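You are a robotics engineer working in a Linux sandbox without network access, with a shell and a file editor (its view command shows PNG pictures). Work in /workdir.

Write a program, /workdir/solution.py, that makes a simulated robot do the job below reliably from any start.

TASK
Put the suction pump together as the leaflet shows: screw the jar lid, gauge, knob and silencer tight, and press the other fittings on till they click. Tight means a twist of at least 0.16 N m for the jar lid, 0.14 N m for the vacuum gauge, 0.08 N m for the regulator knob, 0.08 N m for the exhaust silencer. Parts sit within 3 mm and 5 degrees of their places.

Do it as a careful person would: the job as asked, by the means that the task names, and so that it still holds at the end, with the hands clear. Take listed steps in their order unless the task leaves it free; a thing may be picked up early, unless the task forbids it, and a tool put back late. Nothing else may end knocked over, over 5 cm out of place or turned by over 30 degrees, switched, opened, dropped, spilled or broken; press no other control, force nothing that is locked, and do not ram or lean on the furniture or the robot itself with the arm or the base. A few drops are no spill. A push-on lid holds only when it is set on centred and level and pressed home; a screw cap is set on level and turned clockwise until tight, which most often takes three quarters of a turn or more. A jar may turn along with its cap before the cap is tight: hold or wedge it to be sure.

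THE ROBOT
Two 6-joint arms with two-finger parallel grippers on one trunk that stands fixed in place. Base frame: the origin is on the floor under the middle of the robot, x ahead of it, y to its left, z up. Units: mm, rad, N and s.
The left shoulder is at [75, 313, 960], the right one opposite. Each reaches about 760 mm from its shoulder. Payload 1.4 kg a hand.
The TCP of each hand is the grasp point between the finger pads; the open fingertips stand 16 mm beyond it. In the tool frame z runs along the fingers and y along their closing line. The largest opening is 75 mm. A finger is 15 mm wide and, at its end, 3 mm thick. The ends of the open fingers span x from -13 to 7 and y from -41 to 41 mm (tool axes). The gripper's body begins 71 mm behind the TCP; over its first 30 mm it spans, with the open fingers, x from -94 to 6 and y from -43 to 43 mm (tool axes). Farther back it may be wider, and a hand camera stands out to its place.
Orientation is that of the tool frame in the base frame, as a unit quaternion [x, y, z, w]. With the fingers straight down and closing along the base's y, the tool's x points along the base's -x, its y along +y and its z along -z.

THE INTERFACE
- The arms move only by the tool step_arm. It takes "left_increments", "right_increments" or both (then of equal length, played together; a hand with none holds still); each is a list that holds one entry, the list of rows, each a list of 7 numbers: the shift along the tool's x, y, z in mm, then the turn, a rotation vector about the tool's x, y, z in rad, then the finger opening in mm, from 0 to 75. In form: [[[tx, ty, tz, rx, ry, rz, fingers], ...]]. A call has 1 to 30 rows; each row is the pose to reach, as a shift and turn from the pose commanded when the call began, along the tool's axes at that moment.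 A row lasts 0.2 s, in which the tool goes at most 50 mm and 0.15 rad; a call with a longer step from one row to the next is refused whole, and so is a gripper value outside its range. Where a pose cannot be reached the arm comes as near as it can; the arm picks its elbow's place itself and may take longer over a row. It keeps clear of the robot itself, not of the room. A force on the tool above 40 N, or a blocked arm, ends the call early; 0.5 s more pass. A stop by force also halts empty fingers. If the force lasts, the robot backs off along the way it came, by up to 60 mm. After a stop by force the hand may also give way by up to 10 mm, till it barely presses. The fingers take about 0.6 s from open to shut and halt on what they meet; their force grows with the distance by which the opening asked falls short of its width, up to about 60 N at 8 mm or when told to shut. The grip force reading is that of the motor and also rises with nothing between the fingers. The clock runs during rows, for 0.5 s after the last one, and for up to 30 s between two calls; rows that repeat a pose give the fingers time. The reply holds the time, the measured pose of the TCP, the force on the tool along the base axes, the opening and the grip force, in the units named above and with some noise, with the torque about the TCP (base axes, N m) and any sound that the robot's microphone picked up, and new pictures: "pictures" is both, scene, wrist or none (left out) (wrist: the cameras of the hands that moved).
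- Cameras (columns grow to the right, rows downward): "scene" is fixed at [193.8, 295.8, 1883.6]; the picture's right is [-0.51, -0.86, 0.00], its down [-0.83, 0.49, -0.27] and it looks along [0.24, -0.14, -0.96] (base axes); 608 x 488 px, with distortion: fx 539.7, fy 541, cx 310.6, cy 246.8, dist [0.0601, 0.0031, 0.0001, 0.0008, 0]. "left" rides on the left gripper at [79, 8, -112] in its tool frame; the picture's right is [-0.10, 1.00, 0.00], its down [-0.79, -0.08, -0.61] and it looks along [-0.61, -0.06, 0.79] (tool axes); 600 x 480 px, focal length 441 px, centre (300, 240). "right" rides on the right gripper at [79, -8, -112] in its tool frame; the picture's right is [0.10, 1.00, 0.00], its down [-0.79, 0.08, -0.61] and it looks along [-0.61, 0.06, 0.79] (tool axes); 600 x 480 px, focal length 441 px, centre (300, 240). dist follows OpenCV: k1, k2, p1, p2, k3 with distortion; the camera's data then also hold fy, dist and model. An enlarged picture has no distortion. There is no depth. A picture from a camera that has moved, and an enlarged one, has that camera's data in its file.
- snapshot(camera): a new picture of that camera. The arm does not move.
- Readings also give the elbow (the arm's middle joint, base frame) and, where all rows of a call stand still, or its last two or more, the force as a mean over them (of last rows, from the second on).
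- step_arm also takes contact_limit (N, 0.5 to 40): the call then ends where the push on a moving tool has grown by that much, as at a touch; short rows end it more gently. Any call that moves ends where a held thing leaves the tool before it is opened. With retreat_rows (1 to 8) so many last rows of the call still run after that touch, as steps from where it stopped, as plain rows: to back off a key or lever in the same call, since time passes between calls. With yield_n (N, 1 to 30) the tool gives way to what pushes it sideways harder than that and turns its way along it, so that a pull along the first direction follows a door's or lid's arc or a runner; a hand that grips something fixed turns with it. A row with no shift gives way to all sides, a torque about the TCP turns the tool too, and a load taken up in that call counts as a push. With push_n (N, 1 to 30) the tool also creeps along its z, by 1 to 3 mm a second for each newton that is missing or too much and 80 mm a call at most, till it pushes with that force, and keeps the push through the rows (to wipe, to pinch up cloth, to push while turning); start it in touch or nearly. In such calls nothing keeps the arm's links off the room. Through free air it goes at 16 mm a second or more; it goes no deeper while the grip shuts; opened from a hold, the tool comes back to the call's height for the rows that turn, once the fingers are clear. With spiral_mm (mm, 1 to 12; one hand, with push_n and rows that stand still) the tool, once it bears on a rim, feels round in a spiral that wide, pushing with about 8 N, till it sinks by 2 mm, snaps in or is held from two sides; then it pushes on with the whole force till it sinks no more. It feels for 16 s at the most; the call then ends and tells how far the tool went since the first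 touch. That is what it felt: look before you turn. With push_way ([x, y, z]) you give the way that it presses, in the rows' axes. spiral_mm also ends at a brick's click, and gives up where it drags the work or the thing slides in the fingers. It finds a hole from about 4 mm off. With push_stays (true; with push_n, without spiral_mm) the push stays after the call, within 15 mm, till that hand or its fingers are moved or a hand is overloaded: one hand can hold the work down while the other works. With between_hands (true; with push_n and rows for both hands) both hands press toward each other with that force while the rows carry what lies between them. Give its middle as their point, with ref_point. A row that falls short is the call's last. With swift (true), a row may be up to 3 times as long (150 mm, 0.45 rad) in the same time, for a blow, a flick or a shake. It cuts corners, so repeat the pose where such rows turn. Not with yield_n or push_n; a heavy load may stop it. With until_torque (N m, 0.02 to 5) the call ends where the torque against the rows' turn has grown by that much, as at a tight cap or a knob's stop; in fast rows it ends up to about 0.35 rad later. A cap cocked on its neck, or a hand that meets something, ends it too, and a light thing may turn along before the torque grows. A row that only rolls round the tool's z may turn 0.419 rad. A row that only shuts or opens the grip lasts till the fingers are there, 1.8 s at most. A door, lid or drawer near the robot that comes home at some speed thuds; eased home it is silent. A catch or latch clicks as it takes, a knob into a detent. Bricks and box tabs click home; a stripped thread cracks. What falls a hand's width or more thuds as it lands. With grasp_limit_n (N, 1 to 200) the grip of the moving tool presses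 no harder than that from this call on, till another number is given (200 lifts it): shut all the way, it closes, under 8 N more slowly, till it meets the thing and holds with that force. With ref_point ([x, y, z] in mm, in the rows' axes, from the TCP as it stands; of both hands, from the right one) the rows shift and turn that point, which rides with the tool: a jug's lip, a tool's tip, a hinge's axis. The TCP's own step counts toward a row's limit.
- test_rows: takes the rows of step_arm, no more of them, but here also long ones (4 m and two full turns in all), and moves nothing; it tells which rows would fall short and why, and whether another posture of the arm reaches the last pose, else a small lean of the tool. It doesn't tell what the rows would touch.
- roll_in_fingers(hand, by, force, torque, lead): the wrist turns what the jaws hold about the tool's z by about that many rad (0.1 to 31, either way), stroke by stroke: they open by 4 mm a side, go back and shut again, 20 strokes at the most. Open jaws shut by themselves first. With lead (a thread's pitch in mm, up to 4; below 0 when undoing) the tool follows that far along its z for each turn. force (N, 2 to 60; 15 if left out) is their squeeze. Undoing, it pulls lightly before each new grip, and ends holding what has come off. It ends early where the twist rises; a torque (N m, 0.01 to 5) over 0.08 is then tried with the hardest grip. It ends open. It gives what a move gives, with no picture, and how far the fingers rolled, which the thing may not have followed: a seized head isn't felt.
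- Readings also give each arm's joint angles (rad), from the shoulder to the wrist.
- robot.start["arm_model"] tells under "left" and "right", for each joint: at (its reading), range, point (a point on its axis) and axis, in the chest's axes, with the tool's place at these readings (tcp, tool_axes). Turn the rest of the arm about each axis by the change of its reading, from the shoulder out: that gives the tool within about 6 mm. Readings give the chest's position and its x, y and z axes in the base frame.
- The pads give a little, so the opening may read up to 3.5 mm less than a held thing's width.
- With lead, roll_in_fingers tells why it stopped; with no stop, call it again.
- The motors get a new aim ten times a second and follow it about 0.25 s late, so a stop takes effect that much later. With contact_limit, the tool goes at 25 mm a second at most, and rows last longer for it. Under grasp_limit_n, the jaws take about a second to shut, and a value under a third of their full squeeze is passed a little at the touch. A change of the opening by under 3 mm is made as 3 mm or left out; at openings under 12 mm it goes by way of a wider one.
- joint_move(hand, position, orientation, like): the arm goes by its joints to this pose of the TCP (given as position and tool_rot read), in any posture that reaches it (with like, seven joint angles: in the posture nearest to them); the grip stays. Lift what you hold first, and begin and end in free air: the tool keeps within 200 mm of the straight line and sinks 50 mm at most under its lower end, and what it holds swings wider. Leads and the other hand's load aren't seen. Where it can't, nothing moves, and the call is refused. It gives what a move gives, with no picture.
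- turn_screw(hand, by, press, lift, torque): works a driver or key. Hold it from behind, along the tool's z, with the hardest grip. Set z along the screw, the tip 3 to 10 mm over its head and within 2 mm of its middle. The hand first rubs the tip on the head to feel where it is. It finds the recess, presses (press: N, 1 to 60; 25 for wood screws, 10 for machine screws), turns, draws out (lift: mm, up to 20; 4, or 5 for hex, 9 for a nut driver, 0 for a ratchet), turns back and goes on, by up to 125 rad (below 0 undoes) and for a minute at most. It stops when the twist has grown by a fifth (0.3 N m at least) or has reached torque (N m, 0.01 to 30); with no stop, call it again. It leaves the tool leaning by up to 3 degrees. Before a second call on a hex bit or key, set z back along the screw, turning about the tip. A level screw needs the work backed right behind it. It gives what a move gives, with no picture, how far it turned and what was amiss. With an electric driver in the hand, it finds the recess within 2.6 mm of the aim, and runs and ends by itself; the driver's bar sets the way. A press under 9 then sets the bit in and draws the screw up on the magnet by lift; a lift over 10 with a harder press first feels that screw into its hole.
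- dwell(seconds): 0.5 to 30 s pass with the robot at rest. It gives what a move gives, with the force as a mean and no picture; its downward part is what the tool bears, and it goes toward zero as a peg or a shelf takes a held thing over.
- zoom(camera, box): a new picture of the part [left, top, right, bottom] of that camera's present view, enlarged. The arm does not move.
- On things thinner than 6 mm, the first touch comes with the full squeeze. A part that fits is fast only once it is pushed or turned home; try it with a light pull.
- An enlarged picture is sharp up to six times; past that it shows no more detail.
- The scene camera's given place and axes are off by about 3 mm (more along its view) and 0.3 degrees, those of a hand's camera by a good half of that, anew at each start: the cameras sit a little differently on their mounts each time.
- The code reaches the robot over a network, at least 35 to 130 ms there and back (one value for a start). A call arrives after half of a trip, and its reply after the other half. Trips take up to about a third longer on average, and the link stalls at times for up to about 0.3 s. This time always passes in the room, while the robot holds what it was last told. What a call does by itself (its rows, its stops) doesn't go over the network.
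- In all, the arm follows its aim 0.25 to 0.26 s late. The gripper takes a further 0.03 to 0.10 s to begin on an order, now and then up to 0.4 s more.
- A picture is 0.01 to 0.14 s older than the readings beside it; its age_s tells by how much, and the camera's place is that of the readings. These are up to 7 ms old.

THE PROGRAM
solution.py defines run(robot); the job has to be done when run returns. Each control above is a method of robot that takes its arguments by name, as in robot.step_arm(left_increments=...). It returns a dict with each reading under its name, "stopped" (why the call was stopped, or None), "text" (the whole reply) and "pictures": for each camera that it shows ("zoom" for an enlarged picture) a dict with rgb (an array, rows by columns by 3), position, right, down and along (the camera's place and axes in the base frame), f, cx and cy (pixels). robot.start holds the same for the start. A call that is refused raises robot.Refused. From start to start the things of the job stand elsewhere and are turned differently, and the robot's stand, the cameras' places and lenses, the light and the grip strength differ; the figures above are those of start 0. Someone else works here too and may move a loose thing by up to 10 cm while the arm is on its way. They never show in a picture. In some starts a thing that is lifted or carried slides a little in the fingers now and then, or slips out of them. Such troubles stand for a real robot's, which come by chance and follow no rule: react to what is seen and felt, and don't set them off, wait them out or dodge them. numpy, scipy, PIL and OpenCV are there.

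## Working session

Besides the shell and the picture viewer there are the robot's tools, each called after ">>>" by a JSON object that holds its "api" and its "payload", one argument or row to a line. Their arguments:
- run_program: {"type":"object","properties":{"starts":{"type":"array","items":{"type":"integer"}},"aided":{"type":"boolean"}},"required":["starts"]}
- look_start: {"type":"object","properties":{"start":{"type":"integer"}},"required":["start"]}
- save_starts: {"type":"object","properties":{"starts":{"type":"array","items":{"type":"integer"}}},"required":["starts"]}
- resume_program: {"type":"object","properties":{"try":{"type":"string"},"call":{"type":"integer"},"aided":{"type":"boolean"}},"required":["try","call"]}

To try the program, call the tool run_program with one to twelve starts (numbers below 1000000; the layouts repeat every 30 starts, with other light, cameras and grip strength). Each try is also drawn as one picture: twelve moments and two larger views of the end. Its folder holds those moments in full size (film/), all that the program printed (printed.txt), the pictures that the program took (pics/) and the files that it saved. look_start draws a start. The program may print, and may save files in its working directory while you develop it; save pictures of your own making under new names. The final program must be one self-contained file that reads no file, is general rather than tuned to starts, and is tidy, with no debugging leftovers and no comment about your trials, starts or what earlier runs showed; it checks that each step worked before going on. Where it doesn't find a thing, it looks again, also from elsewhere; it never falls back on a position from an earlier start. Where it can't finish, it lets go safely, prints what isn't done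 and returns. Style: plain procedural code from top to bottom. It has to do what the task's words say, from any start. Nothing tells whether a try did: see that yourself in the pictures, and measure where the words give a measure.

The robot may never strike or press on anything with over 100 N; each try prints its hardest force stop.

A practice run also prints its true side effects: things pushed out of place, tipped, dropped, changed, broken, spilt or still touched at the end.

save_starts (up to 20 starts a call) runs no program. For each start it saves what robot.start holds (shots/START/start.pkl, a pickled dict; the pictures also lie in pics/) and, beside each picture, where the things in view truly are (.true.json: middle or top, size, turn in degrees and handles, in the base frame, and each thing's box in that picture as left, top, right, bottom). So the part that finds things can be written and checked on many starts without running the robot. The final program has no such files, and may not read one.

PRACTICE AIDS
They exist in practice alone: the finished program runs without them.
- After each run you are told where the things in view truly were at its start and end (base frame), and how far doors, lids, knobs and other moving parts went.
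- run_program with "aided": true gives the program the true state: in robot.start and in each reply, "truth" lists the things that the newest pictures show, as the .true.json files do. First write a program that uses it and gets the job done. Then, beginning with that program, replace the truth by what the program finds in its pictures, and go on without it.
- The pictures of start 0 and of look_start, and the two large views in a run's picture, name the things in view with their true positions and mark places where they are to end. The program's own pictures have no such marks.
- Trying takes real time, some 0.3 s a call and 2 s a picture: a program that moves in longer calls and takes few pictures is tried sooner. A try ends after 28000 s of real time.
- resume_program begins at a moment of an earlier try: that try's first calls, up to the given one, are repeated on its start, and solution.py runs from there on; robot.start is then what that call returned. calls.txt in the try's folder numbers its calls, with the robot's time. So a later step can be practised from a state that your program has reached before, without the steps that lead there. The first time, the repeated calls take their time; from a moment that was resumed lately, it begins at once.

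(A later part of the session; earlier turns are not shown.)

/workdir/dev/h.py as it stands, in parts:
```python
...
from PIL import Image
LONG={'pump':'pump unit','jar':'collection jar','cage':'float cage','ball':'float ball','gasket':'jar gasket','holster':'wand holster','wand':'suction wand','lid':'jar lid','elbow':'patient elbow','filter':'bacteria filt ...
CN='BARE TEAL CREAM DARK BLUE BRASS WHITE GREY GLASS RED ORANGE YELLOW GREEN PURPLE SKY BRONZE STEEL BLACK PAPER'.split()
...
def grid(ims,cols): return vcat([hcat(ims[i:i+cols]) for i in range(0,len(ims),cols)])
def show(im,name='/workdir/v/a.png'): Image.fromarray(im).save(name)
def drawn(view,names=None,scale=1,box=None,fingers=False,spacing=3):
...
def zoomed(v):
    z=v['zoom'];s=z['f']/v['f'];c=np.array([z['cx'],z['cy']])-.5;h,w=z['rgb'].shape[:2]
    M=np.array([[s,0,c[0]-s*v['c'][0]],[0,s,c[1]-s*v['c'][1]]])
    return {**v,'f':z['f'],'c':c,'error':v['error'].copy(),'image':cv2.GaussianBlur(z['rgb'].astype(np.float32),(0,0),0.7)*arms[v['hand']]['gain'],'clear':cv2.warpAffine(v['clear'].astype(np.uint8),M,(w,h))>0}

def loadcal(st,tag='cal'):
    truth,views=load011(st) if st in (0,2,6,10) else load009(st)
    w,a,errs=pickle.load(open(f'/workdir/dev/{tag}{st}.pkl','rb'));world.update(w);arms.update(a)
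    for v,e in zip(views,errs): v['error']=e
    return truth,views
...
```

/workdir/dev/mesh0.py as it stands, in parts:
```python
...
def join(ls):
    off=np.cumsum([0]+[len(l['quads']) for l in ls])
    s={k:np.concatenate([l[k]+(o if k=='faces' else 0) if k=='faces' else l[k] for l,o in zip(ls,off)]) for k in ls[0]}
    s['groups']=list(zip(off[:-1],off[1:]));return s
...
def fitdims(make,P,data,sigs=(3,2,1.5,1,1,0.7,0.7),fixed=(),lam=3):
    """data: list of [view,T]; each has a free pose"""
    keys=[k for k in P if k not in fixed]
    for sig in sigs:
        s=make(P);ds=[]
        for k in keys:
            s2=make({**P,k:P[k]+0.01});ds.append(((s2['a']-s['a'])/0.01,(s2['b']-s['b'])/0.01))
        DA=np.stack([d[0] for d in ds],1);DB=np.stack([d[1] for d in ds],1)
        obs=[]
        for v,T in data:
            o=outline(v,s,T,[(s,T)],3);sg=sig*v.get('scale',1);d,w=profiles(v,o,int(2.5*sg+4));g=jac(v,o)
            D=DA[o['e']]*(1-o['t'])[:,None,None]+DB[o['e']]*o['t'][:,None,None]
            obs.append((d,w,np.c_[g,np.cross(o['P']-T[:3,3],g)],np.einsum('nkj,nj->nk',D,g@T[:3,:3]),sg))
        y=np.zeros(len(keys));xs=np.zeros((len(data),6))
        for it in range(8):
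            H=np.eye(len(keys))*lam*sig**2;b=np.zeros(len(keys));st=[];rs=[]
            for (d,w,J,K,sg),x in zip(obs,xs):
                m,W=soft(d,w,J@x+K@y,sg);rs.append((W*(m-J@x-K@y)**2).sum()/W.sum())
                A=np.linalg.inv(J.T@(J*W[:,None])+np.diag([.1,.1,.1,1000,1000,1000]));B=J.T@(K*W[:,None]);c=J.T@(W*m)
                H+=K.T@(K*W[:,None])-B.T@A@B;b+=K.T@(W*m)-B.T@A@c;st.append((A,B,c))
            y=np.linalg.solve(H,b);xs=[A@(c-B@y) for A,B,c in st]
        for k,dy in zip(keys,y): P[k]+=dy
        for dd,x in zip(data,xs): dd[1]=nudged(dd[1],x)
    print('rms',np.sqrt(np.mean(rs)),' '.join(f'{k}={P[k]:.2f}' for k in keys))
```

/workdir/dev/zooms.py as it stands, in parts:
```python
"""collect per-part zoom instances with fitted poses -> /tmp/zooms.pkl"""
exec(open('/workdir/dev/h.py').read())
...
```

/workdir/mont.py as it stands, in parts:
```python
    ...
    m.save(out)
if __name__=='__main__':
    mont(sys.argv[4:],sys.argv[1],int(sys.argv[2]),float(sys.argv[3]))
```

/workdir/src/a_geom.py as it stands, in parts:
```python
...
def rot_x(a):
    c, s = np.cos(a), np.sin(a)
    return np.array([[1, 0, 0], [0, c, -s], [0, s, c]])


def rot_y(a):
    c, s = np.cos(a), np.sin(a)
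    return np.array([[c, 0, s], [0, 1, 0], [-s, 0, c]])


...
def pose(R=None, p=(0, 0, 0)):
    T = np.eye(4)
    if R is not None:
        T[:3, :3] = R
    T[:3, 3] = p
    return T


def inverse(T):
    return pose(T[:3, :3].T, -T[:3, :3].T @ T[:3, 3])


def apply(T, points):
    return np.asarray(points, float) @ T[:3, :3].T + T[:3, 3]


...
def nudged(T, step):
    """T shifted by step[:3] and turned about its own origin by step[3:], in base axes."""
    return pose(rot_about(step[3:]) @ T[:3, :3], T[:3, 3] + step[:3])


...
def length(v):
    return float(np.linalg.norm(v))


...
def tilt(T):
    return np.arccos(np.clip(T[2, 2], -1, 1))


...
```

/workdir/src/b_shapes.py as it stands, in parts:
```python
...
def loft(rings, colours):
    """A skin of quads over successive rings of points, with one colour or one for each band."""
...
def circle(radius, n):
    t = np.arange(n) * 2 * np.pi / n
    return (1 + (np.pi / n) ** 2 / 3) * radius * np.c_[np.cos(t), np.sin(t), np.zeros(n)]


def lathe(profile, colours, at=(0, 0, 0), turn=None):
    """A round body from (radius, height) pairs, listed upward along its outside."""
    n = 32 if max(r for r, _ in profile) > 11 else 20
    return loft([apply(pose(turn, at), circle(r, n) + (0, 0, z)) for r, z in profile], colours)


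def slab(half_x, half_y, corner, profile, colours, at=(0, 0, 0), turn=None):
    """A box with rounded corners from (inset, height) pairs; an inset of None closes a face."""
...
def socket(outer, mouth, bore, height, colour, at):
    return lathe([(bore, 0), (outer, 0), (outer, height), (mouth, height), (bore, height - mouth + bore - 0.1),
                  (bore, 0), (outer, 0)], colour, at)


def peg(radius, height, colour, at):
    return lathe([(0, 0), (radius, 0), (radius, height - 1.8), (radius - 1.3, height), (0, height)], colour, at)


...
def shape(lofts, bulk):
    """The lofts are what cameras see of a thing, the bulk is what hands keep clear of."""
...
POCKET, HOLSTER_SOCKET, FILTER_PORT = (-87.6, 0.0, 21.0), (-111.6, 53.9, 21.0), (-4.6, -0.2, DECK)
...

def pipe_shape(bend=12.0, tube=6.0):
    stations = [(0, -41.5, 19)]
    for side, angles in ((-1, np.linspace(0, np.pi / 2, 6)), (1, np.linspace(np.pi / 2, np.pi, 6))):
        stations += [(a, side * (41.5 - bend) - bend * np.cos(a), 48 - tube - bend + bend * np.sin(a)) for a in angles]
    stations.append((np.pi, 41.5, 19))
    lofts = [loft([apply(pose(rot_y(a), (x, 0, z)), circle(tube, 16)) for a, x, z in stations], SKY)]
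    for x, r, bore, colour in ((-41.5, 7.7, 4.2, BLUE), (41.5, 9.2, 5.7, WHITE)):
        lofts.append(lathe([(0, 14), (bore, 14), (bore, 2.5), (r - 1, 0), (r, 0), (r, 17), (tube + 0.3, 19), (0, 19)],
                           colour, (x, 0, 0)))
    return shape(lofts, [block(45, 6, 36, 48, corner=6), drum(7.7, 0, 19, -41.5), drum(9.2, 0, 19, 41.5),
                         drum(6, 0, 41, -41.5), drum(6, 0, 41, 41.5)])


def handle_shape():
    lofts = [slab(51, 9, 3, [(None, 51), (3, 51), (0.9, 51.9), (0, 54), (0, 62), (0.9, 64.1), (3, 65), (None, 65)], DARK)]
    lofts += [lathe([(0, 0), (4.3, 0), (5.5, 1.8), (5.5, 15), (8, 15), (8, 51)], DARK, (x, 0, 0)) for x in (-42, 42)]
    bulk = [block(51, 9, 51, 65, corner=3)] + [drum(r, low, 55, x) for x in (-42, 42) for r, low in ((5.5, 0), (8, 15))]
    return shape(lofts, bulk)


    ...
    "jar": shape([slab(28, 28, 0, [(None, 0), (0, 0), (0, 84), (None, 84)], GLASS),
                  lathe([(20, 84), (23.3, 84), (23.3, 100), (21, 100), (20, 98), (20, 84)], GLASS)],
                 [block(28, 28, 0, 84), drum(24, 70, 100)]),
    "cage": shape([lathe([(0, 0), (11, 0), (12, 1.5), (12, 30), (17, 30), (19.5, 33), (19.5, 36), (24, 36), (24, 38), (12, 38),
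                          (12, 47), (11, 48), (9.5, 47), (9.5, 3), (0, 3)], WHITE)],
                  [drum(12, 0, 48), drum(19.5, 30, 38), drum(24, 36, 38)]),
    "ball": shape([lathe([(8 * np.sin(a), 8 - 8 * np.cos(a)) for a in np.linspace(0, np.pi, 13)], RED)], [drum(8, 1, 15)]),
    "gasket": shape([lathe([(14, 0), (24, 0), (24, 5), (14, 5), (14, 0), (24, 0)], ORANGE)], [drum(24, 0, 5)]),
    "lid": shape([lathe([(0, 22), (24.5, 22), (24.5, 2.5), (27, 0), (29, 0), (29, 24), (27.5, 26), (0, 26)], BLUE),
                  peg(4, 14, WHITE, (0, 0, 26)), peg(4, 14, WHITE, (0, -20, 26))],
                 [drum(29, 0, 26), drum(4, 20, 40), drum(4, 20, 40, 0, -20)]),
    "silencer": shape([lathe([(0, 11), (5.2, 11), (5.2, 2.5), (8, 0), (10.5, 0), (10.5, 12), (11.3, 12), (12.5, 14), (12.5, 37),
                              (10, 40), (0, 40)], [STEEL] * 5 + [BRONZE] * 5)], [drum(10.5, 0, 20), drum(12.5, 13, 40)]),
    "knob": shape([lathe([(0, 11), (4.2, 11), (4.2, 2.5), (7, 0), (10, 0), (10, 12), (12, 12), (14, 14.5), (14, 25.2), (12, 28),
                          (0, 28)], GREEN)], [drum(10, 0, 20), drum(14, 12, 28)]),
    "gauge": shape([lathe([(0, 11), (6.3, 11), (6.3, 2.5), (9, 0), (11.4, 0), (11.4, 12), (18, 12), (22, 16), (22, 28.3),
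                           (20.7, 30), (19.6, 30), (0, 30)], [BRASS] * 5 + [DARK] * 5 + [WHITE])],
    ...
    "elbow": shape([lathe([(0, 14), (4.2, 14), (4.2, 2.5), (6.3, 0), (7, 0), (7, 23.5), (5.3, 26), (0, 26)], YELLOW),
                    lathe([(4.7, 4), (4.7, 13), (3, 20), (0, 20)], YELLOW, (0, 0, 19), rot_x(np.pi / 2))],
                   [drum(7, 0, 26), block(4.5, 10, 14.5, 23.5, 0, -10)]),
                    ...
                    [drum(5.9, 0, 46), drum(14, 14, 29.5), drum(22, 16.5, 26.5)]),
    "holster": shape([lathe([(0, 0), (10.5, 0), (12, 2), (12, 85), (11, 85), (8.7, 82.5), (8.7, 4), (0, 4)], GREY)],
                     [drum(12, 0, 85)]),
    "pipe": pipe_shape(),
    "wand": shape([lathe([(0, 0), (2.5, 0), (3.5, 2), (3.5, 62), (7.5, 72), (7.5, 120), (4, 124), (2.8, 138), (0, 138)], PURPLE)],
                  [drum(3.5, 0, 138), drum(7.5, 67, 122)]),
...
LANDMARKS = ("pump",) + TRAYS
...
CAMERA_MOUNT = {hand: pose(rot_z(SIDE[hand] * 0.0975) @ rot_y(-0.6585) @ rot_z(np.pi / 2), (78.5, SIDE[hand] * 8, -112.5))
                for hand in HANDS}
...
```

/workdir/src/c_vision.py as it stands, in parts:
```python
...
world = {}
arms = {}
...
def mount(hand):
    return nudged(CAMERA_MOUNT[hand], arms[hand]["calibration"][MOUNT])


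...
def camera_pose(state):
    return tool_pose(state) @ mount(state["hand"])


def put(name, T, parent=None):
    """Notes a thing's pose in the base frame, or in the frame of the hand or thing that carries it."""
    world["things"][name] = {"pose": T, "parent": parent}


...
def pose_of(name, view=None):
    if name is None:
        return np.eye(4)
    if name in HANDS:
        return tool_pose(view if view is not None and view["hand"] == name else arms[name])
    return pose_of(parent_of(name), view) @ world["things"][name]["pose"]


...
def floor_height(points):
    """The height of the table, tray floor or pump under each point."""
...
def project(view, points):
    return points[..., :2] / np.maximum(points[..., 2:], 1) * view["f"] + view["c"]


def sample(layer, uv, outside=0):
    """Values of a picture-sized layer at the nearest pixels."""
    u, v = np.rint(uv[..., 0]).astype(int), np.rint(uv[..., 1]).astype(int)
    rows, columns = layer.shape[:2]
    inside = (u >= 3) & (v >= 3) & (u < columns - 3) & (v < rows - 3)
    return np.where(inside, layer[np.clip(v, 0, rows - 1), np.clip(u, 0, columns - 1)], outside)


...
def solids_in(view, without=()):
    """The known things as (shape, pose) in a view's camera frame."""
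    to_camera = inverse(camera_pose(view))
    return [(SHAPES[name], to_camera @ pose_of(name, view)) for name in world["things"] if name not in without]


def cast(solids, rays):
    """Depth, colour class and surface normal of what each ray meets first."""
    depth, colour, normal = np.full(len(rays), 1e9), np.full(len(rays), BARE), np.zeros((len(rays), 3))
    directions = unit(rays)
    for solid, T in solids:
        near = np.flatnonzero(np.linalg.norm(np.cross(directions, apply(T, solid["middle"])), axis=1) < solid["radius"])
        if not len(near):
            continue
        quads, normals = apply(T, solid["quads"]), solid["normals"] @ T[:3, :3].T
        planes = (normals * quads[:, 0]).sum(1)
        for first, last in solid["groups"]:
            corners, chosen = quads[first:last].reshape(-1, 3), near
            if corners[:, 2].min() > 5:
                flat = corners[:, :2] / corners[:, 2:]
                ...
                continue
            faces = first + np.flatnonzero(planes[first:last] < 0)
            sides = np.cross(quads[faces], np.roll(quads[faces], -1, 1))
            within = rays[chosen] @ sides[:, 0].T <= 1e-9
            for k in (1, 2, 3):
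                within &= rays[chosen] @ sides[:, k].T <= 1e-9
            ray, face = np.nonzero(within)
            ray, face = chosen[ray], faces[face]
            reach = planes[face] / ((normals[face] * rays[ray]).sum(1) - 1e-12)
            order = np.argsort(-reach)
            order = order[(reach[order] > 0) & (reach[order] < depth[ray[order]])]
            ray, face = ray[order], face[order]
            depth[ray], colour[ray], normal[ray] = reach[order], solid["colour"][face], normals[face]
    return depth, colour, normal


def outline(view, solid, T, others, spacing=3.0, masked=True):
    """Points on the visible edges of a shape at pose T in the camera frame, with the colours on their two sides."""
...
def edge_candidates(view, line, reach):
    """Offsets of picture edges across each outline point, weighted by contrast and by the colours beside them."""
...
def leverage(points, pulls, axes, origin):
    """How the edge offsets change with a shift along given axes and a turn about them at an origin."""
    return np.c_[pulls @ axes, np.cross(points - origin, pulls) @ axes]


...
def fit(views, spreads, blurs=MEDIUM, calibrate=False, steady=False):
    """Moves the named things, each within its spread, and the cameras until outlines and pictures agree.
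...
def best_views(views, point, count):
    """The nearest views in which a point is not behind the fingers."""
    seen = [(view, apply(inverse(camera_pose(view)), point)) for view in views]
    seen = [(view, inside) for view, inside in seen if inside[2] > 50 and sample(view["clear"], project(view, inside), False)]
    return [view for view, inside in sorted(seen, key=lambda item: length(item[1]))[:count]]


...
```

View /workdir/v/a.png

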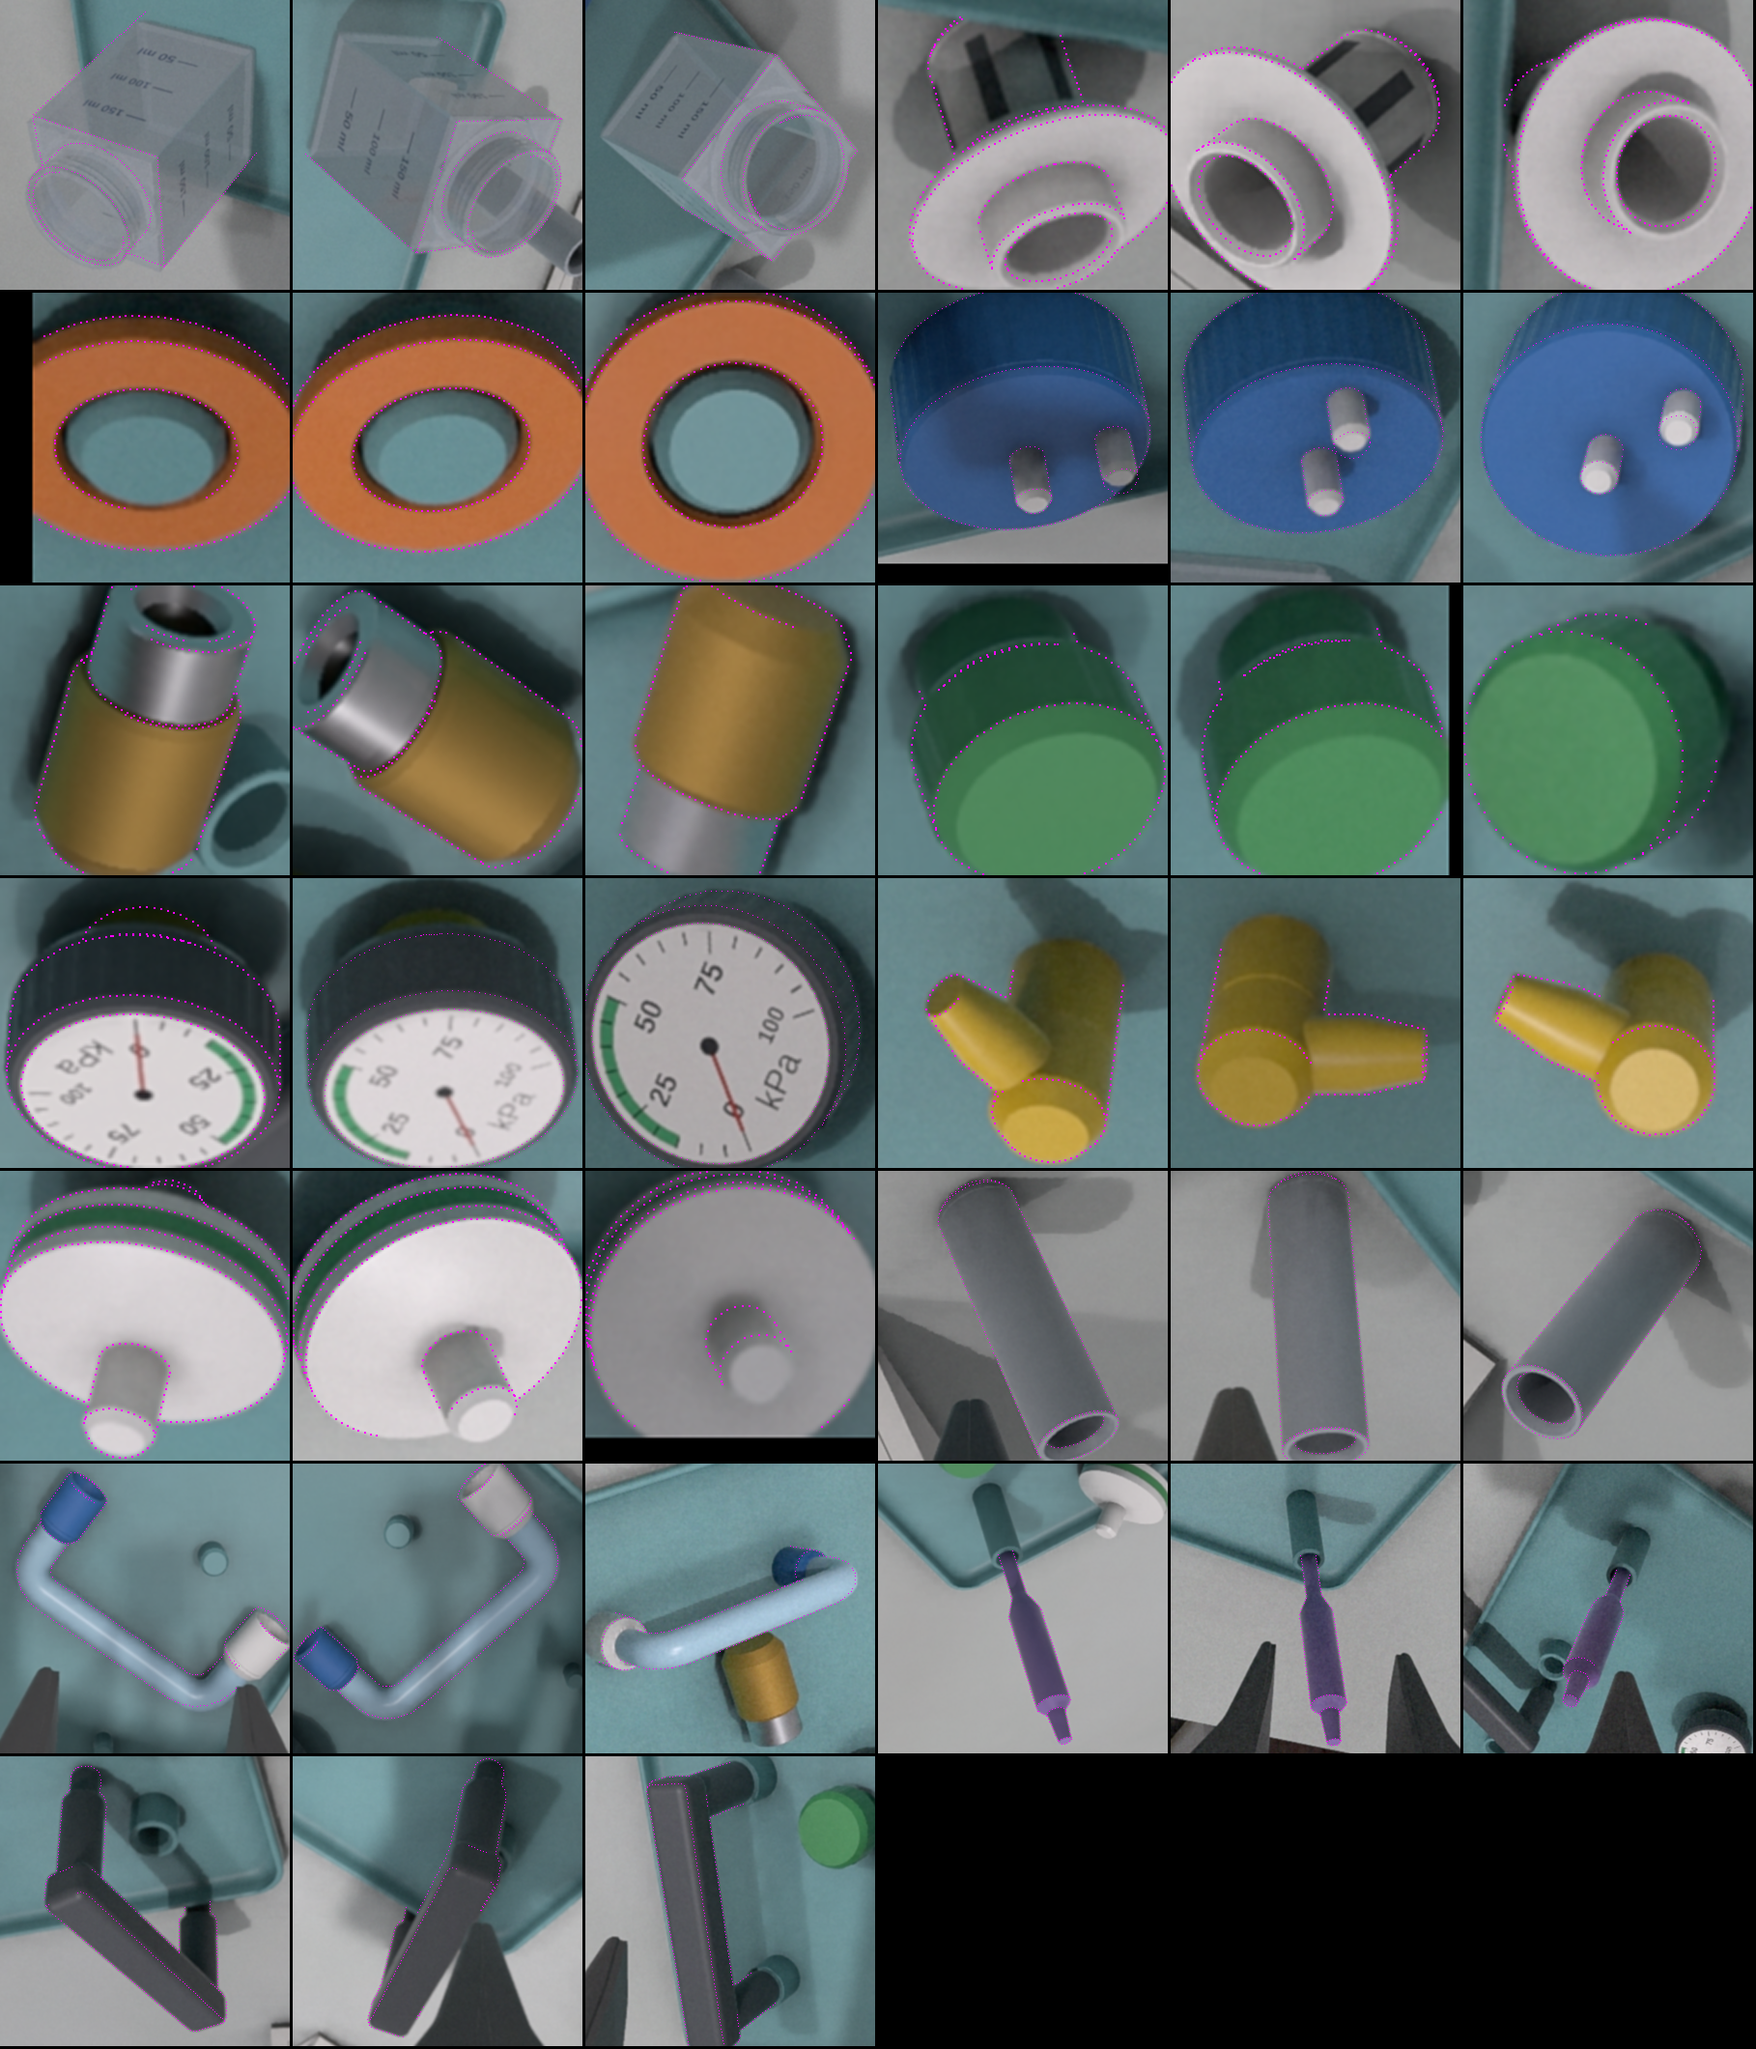

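```bash
cd /workdir && cat > /tmp/t.py <<'E'
exec(open('/workdir/dev/h.py').read())
for st in (0,2,6,10):
    w,a,e=pickle.load(open(f'dev/cal{st}.pkl','rb'));print({n:round(float(t['pose'][2,3]),1) for n,t in w['things'].items()})
E
python /tmp/t.py
```

```text
{'pump': 739.6, 'jar tray': 740.1, 'fittings tray': 740.3, 'jar': 743.2, 'cage': 739.7, 'ball': 744.3, 'gasket': 753.4, 'lid': 744.1, 'knob': 743.5, 'gauge': 744.0, 'elbow': 743.6, 'filter': 745.7, 'holster': 738.6, 'pipe': 742.7, 'wand': 744.2}
{'pump': 739.6, 'jar tray': 740.1, 'fittings tray': 740.2, 'jar': 743.1, 'cage': 739.8, 'ball': 744.3, 'gasket': 753.4, 'lid': 743.8, 'knob': 743.2, 'gauge': 744.0, 'elbow': 743.1, 'holster': 738.7, 'wand': 744.0}
{'pump': 739.8, 'jar tray': 740.0, 'fittings tray': 740.3, 'jar': 743.3, 'cage': 739.7, 'ball': 744.1, 'gasket': 753.5, 'lid': 744.3, 'knob': 743.0, 'gauge': 743.4, 'elbow': 743.3, 'filter': 744.4, 'holster': 738.8, 'wand': 744.0}
{'pump': 739.7, 'jar tray': 740.1, 'fittings tray': 740.2, 'jar': 744.2, 'cage': 739.4, 'ball': 744.3, 'gasket': 753.2, 'lid': 744.0, 'knob': 743.0, 'gauge': 743.7, 'elbow': 743.0, 'filter': 744.5, 'holster': 739.1, 'wand': 743.9, 'handle': 744.0}
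```

```bash
cd /workdir && python - <<'E'
s=open('src/c_vision.py').read()
s=s.replace('''    for solid, T in solids:
        near = np.flatnonzero(np.linalg''','''    for number, (solid, T) in enumerate(solids):
        near = np.flatnonzero(np.linalg''')
s=s.replace('''.sum(1) - 1e-12)
            order''','''.sum(1) - 1e-12) + 2.5 * (number > 0)
            order''')
s=s.replace('''of what each ray meets first."""''','''of what each ray meets first; near ties go to the first solid."""''')
s=s.replace("order[(reach[order] > 0) &","order[(reach[order] > 5) &")
open('src/c_vision.py','w').write(s)
E
cat > dev/dims.py <<'E'
exec(open('/workdir/dev/h.py').read())
import re
def fitdims(text,inst,blurs=(3,2,1.5,1,1),lam=6,prior=(1,1,.4,.003,.003,.01),wrap=None):
    """text: expression giving list of lofts, with name~value and $name.  inst: dicts view,T(base),C,others,group,(env)"""
    P={m[0]:float(m[1]) for m in re.findall(r'(\w+)~(-?[\d.]+)',text)}
    code=compile(re.sub(r'\$(\w+)',r'P["\1"]',re.sub(r'(\w+)~(-?[\d.]+)',r'P["\1"]',text)),'x','eval');keys=list(P)
    groups={i['group']:np.zeros(6) for i in inst}
    for blur in blurs:
        cache={};obs=[]
        for i in inst:
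            env=i.get('env',0)
            if env not in cache:
                mk=lambda P:shape(eval(code,{**globals(),'P':P,'env':env}),[]);s=mk(P);ds=[mk({**P,k:P[k]+.01}) for k in keys]
                cache[env]=s,np.stack([(d['a']-s['a'])/.01 for d in ds],1),np.stack([(d['b']-s['b'])/.01 for d in ds],1)
            s,DA,DB=cache[env];v=i['view'];arms.update(i['arms']);T=nudged(i['T'],groups[i['group']]);C=i['C']
            l=outline(v,s,inverse(C)@T,i['others'],4,i.get('masked',True))
            if 'keep' in i: k=i['keep'](l,inverse(T)@C);l={a:b[k] for a,b in l.items()}
            if len(l['uv'])<5: continue
            o,w=edge_candidates(v,l,int(2.2*blur+2));p=l['points'];g=(np.c_[l['out'],-(l['out']*p[:,:2]).sum(1)/p[:,2]]*v['f']/p[:,2:])@C[:3,:3].T
            D=DA[l['edge']]*(1-l['share'])[:,None,None]+DB[l['edge']]*l['share'][:,None,None]
            obs.append((i['group'],o,w,leverage(apply(C,p),g,np.eye(3),T[:3,3]),np.einsum('nkj,nj->nk',D,g@T[:3,:3])))
        y=np.zeros(len(keys));xs={g:np.zeros(6) for g in groups};pr=30/np.array(prior)**2
        for it in range(6):
            H=np.eye(len(keys))*lam*blur**2;b=np.zeros(len(keys));acc={g:[np.diag(pr),np.zeros((6,len(keys))),-pr*groups[g]] for g in groups};sup=[]
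            for g,o,w,J,K in obs:
                k=w*np.exp(-.5*((o-(J@xs[g]+K@y)[:,None])/blur)**2);t=k.sum(1)+1e-9;m=(k*o).sum(1)/t;W=t/(t+.2);sup.append(k.max(1))
                H+=K.T@(K*W[:,None]);b+=K.T@(W*m);a=acc[g];a[0]=a[0]+J.T@(J*W[:,None]);a[1]+=J.T@(K*W[:,None]);a[2]=a[2]+J.T@(W*m)
            for A,B,c in acc.values(): Ai=np.linalg.inv(A);H-=B.T@Ai@B;b-=B.T@Ai@c
            y=np.linalg.solve(H,b);xs={g:np.linalg.solve(A,c-B@y) for g,(A,B,c) in acc.items()}
        for k,d in zip(keys,y): P[k]+=d
        for g in groups: groups[g]+=xs[g]
    print('%.2f'%np.concatenate(sup).mean(),' '.join(f'{k}={P[k]:.2f}' for k in keys),'| mean',np.mean(list(groups.values()),0)[:3])
    return P,groups
TEXT={
'jar':"[slab(a~28,$a,0,[(None,0),(0,b~0),(0,c~84),(None,$c)],GLASS),lathe([(20,$c),(d~23.3,$c),($d,e~100),(f~21,$e),(g~20,h~98),($g,$c)],GLASS)]",
'cage':"[lathe([(0,0),(11,0),(a~12,b~1.5),($a,30),(17,30),(19.5,33),(19.5,$d),(c~24,d~36),($c,e~38),(f~12,$e),($f,g~48),(h~10.8,$g),(i~9.5,j~46.5),($i,3),(0,3)],WHITE)]",
'ball':"[lathe([(r~8*np.sin(a),z~8-$r*np.cos(a)) for a in np.linspace(0,np.pi,13)],RED)]",
'gasket':"[lathe([(a~14,0),(b~24,z~0),($b,c~5),($a,$c),($a,0),($b,$z)],ORANGE)]",
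'lid':"[lathe([(0,22),(24.5,22),(24.5,2.5),(27,0),(a~29,z~0),($a,b~24),(c~27.5,d~26),(0,$d)],BLUE),peg(e~4,f~14,WHITE,(0,0,$d)),peg($e,$f,WHITE,(0,g~-20,$d))]",
'silencer':"[lathe([(0,11),(5.2,11),(5.2,2.5),(m~8,0),(a~10.5,0),($a,b~12),(c~11.3,$b),(d~12.5,e~14),($d,f~37),(g~10,h~40),(0,$h)],[STEEL]*5+[BRONZE]*5)]",
'knob':"[lathe([(0,11),(4.2,11),(4.2,2.5),(7,0),(a~10,0),($a,12),(12,12),(b~14,c~14.5),($b,d~25.2),(e~12,f~28),(0,$f)],GREEN)]",
'gauge':"[lathe([(0,11),(6.3,11),(6.3,2.5),(9,0),(a~11.4,0),($a,12),(18,12),(b~22,c~16),($b,d~28.3),(e~20.7,f~30),(g~19.6,$f),(0,$f)],[BRASS]*5+[DARK]*5+[WHITE])]",
'elbow':"[lathe([(0,14),(4.2,14),(4.2,2.5),(6.3,0),(a~7,z~0),($a,b~23.5),(c~5.3,d~26),(0,$d)],YELLOW),lathe([(e~4.7,4),($e,f~13),(g~3,h~20),(0,$h)],YELLOW,(0,0,i~19),rot_x(np.pi/2))]",
'filter':"[lathe([(0,0),(4.7,0),(5.9,1.8),(5.9,12),(a~22,b~16.5),($a,c~19.5),($a,d~23.7),($a,e~26.5),(7,$g),(f~5.4,g~32),($f,h~44),(i~4.2,j~46),(0,$j)],[WHITE]*5+[GREEN]+[WHITE]*6)]",
'holster':"[lathe([(0,0),(10.5,0),(a~12,b~2),($a,c~85),(d~11,$c),(e~8.7,f~82.5),($e,4),(0,4)],GREY)]",
'wand':"[lathe([(0,0),(2.5,0),(a~3.5,2),($a,b~62),(c~7.5,d~72),($c,e~120),(f~4,g~124),(h~2.8,i~138),(0,$i)],PURPLE)]",
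'handle':"[slab(a~51,b~9,3,[(None,$c),(3,c~51),(0.9,$c+.9),(0,$c+3),(0,$d-3),(0.9,$d-.9),(3,d~65),(None,$d)],DARK)]+[lathe([(0,0),(4.3,0),(e~5.5,1.8),($e,f~15),(g~8,$f),($g,$c)],DARK,(x*h~42,0,0)) for x in (-1,1)]",
'pipe':"[loft([apply(pose(rot_y(a),(x,0,z)),circle(t~6,16)) for a,x,z in [(0,-1*w~41.5,19)]+[(a,s*($w-b~12)-$b*np.cos(a),h~48-$t-$b+$b*np.sin(a)) for s,A in ((-1,np.linspace(0,np.pi/2,6)),(1,np.linspace(np.pi/2,np.pi,6))) for a in A]+[(np.pi,$w,19)]],SKY)]+[lathe([(0,14),(bore,14),(bore,2.5),(r-1,0),(r,0),(r,c~17),($t+.3,d~19),(0,$d)],col,(x,0,0)) for x,r,bore,col in ((-$w,e~7.7,4.2,BLUE),($w,f~9.2,5.7,WHITE))]",
}
if __name__=='__main__' and sys.argv[1:]:
  Z,A=pickle.load(open('/tmp/zooms.pkl','rb'))
  for n in sys.argv[1:]:
    inst=[]
    for k,(st,z) in enumerate(Z[n]):
        w,a=pickle.loads(A[st]);world.update(w);arms.update(a);z['image']=z['image'].astype(np.float32)
        T=pose_of(n)
        if tilt(T)<.03: T[2,3]=floor_height(T[:3,3])+{'gasket':10,'ball':1}.get(n,0);put(n,T)
        if n=='filter' and st==0: continue
        fit([z],{n:(2,2,.01,.001,.001,.01)},(4,3,2),steady=True)
        inst.append(dict(view=z,T=pose_of(n),C=camera_pose(z),others=solids_in(z,[n]),group=k,arms=a))
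    print(n,end=' ');fitdims(TEXT[n],inst);Z[n]=None
E
python dev/dims.py jar cage ball gasket lid silencer knob gauge elbow filter holster wand handle pipe
```

```text
jar 0.47 a=28.16 b=3.30 c=84.39 d=24.08 e=98.30 f=21.79 g=20.90 h=98.20 | mean [ 0.05 -0.05  0.  ]
cage 0.64 a=12.10 b=2.18 c=24.00 d=37.48 e=37.46 f=11.90 g=47.93 h=10.50 i=9.03 j=44.55 | mean [ 0.18 -0.01  0.02]
ball 0.68 r=7.83 z=8.10 | mean [-0.   -0.03 -0.  ]
gasket 0.60 a=14.07 b=23.69 z=0.16 c=4.98 | mean [-0.06  0.05 -0.01]
lid 0.58 a=29.06 z=0.05 b=24.05 c=27.36 d=26.40 e=4.02 f=12.81 g=-20.42 | mean [0.02 0.   0.  ]
silencer 0.36 m=10.43 a=10.47 b=11.49 c=11.01 d=12.48 e=13.29 f=35.38 g=9.53 h=39.88 | mean [ 0.   -0.07  0.  ]
knob 0.60 a=9.71 b=14.03 c=13.80 d=25.19 e=12.04 f=28.12 | mean [0.03 0.02 0.  ]
gauge 0.54 a=11.60 b=21.18 c=12.58 d=29.87 e=20.90 f=29.91 g=19.61 | mean [-0.04  0.01 -0.  ]
elbow 0.60 a=7.18 z=0.68 b=23.22 c=5.35 d=26.17 e=4.48 f=12.02 g=2.96 h=19.95 i=19.10 | mean [-0.07 -0.    0.  ]
filter 0.40 a=22.15 b=16.55 c=19.46 d=26.62 e=26.63 f=5.37 g=32.04 h=43.78 i=4.21 j=45.75 | mean [-0.02  0.02  0.  ]
holster 0.67 a=11.79 b=1.06 c=85.04 d=11.68 e=8.45 f=82.47 | mean [ 0.01  0.05 -0.  ]
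wand 0.63 a=3.31 b=61.89 c=7.38 d=72.05 e=119.87 f=3.86 g=123.88 h=2.79 i=138.04 | mean [ 0.01 -0.   -0.  ]
handle 0.45 a=50.76 b=8.35 c=49.13 d=65.62 e=5.28 f=15.78 g=7.81 h=42.21 | mean [-0.    0.01  0.  ]
pipe 0.51 t=5.82 w=41.55 b=8.69 h=46.54 c=17.12 d=19.98 e=7.86 f=8.93 | mean [ 0.2  -0.17 -0.01]
```

```bash
cd /workdir && python - <<'E'
s=open('src/b_shapes.py').read()
s=s.replace("[(20, 84), (23.3, 84), (23.3, 100), (21, 100), (20, 98), (20, 84)]","[(20.5, 84), (24, 84), (24, 99.3), (22, 99.3), (20.5, 98), (20.5, 84)]")
s=s.replace("(12, 47), (11, 48), (9.5, 47), (9.5, 3)","(11.9, 48), (10.5, 48), (9, 45), (9, 3)")
s=s.replace("(8 * np.sin(a), 8 - 8 * np.cos(a))","(7.9 * np.sin(a), 8 - 7.9 * np.cos(a))").replace("[(14, 0), (24, 0), (24, 5), (14, 5), (14, 0), (24, 0)]","[(14, 0), (23.8, 0), (23.8, 5), (14, 5), (14, 0), (23.8, 0)]")
s=s.replace("(27.5, 26), (0, 26)], BLUE)","(27.4, 26.3), (0, 26.3)], BLUE)").replace("peg(4, 14, WHITE, (0, 0, 26)), peg(4, 14, WHITE, (0, -20, 26))","peg(4, 13.3, WHITE, (0, 0, 26.3)), peg(4, 13.3, WHITE, (0, -20.3, 26.3))")
s=s.replace("(10.5, 12), (11.3, 12), (12.5, 14), (12.5, 37)","(10.5, 11.7), (11, 11.7), (12.5, 13.5), (12.5, 36)").replace("(10, 40), (0, 40)], [STEEL]","(9.6, 40), (0, 40)], [STEEL]")
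s=s.replace("(10, 0), (10, 12), (12, 12), (14, 14.5)","(9.7, 0), (9.7, 12), (12, 12), (14, 14)").replace("(18, 12), (22, 16), (22, 28.3)","(19, 12), (21.8, 14.5), (21.8, 28.6)").replace("[(4.7, 4), (4.7, 13), (3, 20)","[(4.5, 4), (4.5, 12), (3, 20)")
s=s.replace("(10.5, 0), (12, 2), (12, 85), (11, 85), (8.7, 82.5), (8.7, 4)","(10.5, 0), (11.8, 1.5), (11.8, 85), (11, 85), (8.5, 82.5), (8.5, 4)").replace("(3.5, 2), (3.5, 62), (7.5, 72), (7.5, 120), (4, 124)","(3.3, 2), (3.3, 62), (7.4, 72), (7.4, 120), (3.9, 124)")
s=s.replace("bend=12.0, tube=6.0","bend=9.5, tube=5.9").replace("48 - tube - bend","47.2 - tube - bend").replace("(0, -41.5, 19)","(0, -41.5, 20)").replace("(np.pi, 41.5, 19)","(np.pi, 41.5, 20)").replace("(tube + 0.3, 19), (0, 19)","(tube + 0.3, 20), (0, 20)").replace("(41.5, 9.2, 5.7, WHITE)","(41.5, 9, 5.7, WHITE)")
s=s.replace("slab(51, 9, 3,","slab(50.9, 8.7, 3,").replace("(5.5, 1.8), (5.5, 15), (8, 15), (8, 51)","(5.4, 1.8), (5.4, 15.7), (7.9, 15.7), (7.9, 51)")
open('src/b_shapes.py','w').write(s)
E
cat > dev/dims2.py <<'E'
import sys;sys.argv=sys.argv[:1]
exec(open('/workdir/dev/dims.py').read())
import copy
I={'jar tray':[],'fittings tray':[],'pump':[],'hand':[]}
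for st in STARTS:
    truth,views=loadcal(st);a=copy.deepcopy(arms)
    if len(views)>30:
        for k,v in enumerate(views):
            if k%3: continue
            v['zoom']=None
            for n in LANDMARKS:
                if best_views([v],pose_of(n)[:3,3],1) and length(pose_of(n)[:3,3]-camera_pose(v)[:3,3])<430: I[n].append(dict(view=v,T=pose_of(n),C=camera_pose(v),others=solids_in(v,[n]),group=(st,k),arms=a))
    else:
        for k in (4,5,6,7,8,13,14,15,16,17):
            v=views[k];I['hand'].append(dict(view=v,T=np.eye(4),C=CAMERA_MOUNT[v['hand']],others=[],group=(st,v['hand']),arms=a,masked=False,env=(0,0,20,45,75)[k%9-4],keep=lambda l,M:(apply(M,l['points'])[:,2]>-36)&(l['outer']!=BLACK)))
rim="[slab(hx~130,hy~150,cr~12,[(None,0),(a~0,0),(0,b~11),(c~1,d~12),(e~2.5,$d),(f~3.5,$b),(g~3.5,z~4),(None,$z)],TEAL)]"
fitdims(rim+"+[socket(r~16,m~14.5,i~13,h~20,TEAL,(x~85,y~90,4))]",I['jar tray'],(2,1.5,1,1,.7))
fitdims(rim+"+[socket(r~9.3,m~7.8,i~6.3,h~16,TEAL,(x~-87,y~100,4)),socket($r,$m,$i,$h,TEAL,(x2~-3,$y,4)),socket(r3~7.5,m3~6,4.5,h3~40,TEAL,(x3~85,y3~100,4)),socket(r4~9.3,m4~7.8,6.3,h4~12,TEAL,(x4~-85,y4~5,4)),peg(r5~3.8,h5~14,TEAL,(x5~-68,y5~-100,4)),peg(r6~5.3,$h5,TEAL,(x6~15,$y5,4))]",I['fittings tray'],(2,1.5,1,1,.7))
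fitdims("[slab(a~134.6,b~74.4,13,[(None,0),(0,z0~0),(0,z1~19),(2,z2~21),(None,$z2)],DARK),slab(c~86.4,d~74,r~13.3,[(None,$z2),(0,$z2),(0,z3~100),(e~3,z4~103),(None,$z4)],CREAM,(x~47.6,0,0)),socket(10.7,8.6,6.2,fh~12.8,BLUE,(fx~-4.6,fy~0,$z4)),peg(3.9,ph~11.4,BRASS,(kx~38.4,ky~-50.3,$z4)),peg(6.1,$ph,BRASS,(gx~102.4,gy~-42.3,$z4)),peg(5,$ph,BRASS,(sx~108.4,sy~23.7,$z4)),socket(9.2,8.4,5.8,hh~15.7,DARK,(h1~3.4,hy~59.7,$z4)),socket(9.2,8.4,5.8,$hh,DARK,(h2~87.4,$hy,$z4)),socket(15.8,14.8,12.2,24,DARK,HOLSTER_SOCKET),slab(32.3,32.3,0,[(3.9,0),(0,0),(0,34),(1,34),(3.9,31),(3.9,0),(0,0)],DARK,POCKET)]",I['pump'],(2,1.5,1,1,.7))
def fing(sec,op):
    L=[]
    for s in (-1,1):
        rings=[]
        for z,front,back,inner,outer in sec:
            low,high=sorted((s*(op/2+inner),s*(op/2+outer)));rings.append([(front,high,z),(back,high,z),(back,low,z),(front,low,z)])
        L.append(loft([[np.mean(rings[0],0)]*4]+rings+[[np.mean(rings[-1],0)]*4],BLACK))
    return L
P,g=fitdims("fing([(-49,$f0,-100,$i0+.3,21.5),(-39,f0~6.5,-68,i0~1.5,o0~18),(z1~-12,f1~6.5,-33,i1~0.3,o1~6.5),(z2~14,f2~6.5,b2~-9,i2~0,o2~2.5),(z3~16,$f2,b3~-7,$i2,o3~1.5)],env)",I['hand'],(8,5,3,2,1.5,1,1),lam=2,prior=(2,2,2,.002,.002,.002))
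print(np.std(list(g.values()),0)*[1,1,1,1e3,1e3,1e3],[np.mean([x for k,x in g.items() if k[1]==h],0)*[1,1,1,1e3,1e3,1e3] for h in HANDS])
E
python dev/dims2.py
```

```text
0.53 hx=130.11 hy=150.34 cr=12.88 a=0.35 b=10.29 c=2.44 d=12.02 e=2.21 f=0.16 g=5.44 z=5.74 r=15.93 m=13.69 i=13.81 h=19.42 x=85.45 y=90.46 | mean [-0.13 -0.04 -0.  ]
0.50 hx=130.19 hy=150.11 cr=12.77 a=0.64 b=10.23 c=1.67 d=11.73 e=1.78 f=-0.05 g=3.99 z=4.72 r=9.47 m=6.94 i=7.09 h=15.40 x=-87.26 y=100.08 x2=-3.17 r3=7.31 m3=4.24 h3=38.77 x3=84.90 y3=99.98 r4=10.46 m4=6.86 h4=13.66 x4=-85.46 y4=5.22 r5=3.17 h5=13.71 x5=-70.61 y5=-100.24 r6=4.22 x6=12.78 | mean [ 0.03 -0.03 -0.  ]
0.65 a=134.79 b=74.76 z0=4.87 z1=17.66 z2=20.49 c=86.36 d=73.90 r=12.82 z3=99.57 e=3.22 z4=103.69 x=47.62 fh=12.35 fx=-4.66 fy=-0.03 ph=11.57 kx=38.23 ky=-49.96 gx=102.11 gy=-41.90 sx=108.11 sy=23.91 hh=15.26 h1=3.35 hy=59.84 h2=87.23 | mean [-0.05  0.03 -0.  ]
0.41 f0=7.38 i0=5.42 o0=16.62 z1=-17.33 f1=7.92 i1=0.70 o1=6.84 z2=11.70 f2=6.72 b2=-8.92 i2=-0.16 o2=1.93 z3=14.04 b3=-4.49 o3=-0.11 | mean [ 0.57  0.21 -0.53]
[1.16 1.13 1.22 0.27 0.05 0.55] [array([ 0.86,  0.72, -0.75,  0.19, -0.08,  0.45]), array([ 0.27, -0.3 , -0.3 , -0.21, -0.08, -0.58])]
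```

```bash
cd /workdir && cat > /tmp/t.py <<'E'
exec(open('/workdir/dev/h.py').read())
truth,views=loadcal(6)
c=[]
for v in views:
    if v['zoom'] is None: continue
    z=zoomed(v)
    for p in [(sx*130,sy*70,8) for sx in (-1,1) for sy in (-1,1)]:
        P=apply(inverse(camera_pose(z))@pose_of('pump'),p);u=project(z,P);e=apply(inverse(pose_of('pump')),camera_pose(z)[:3,3])-p
        if sample(z['clear'],u,False) and (e[0]*p[0]>3000 or e[1]*p[1]>3000): c.append((z['f']/P[2],z,u))
c.sort(key=lambda x:-x[0])
ims=[drawn(z,['pump'],3,(u[0],u[1],75),spacing=6) for s,z,u in c[:4]]
for op in (0,25,50,75):
    zs=[v for v in views if v['zoom'] is not None and abs(v['opening']-op)<2]
    zs=[(z,project(z,apply(inverse(mount(z['hand'])),[3,op/2,2]))) for z in map(zoomed,zs)]
    zs=[x for x in zs if 60<x[1][0]<540 and x[1][1]<400]
    if zs: z,u=zs[0];ims.append(np.clip(drawn(z,[],1.5,(u[0],u[1],150),fingers=True)*1.5,0,255).astype(np.uint8))
show(grid(ims,4))
E
rm -f v/a.png; python /tmp/t.py
```

```text
(no output)
```

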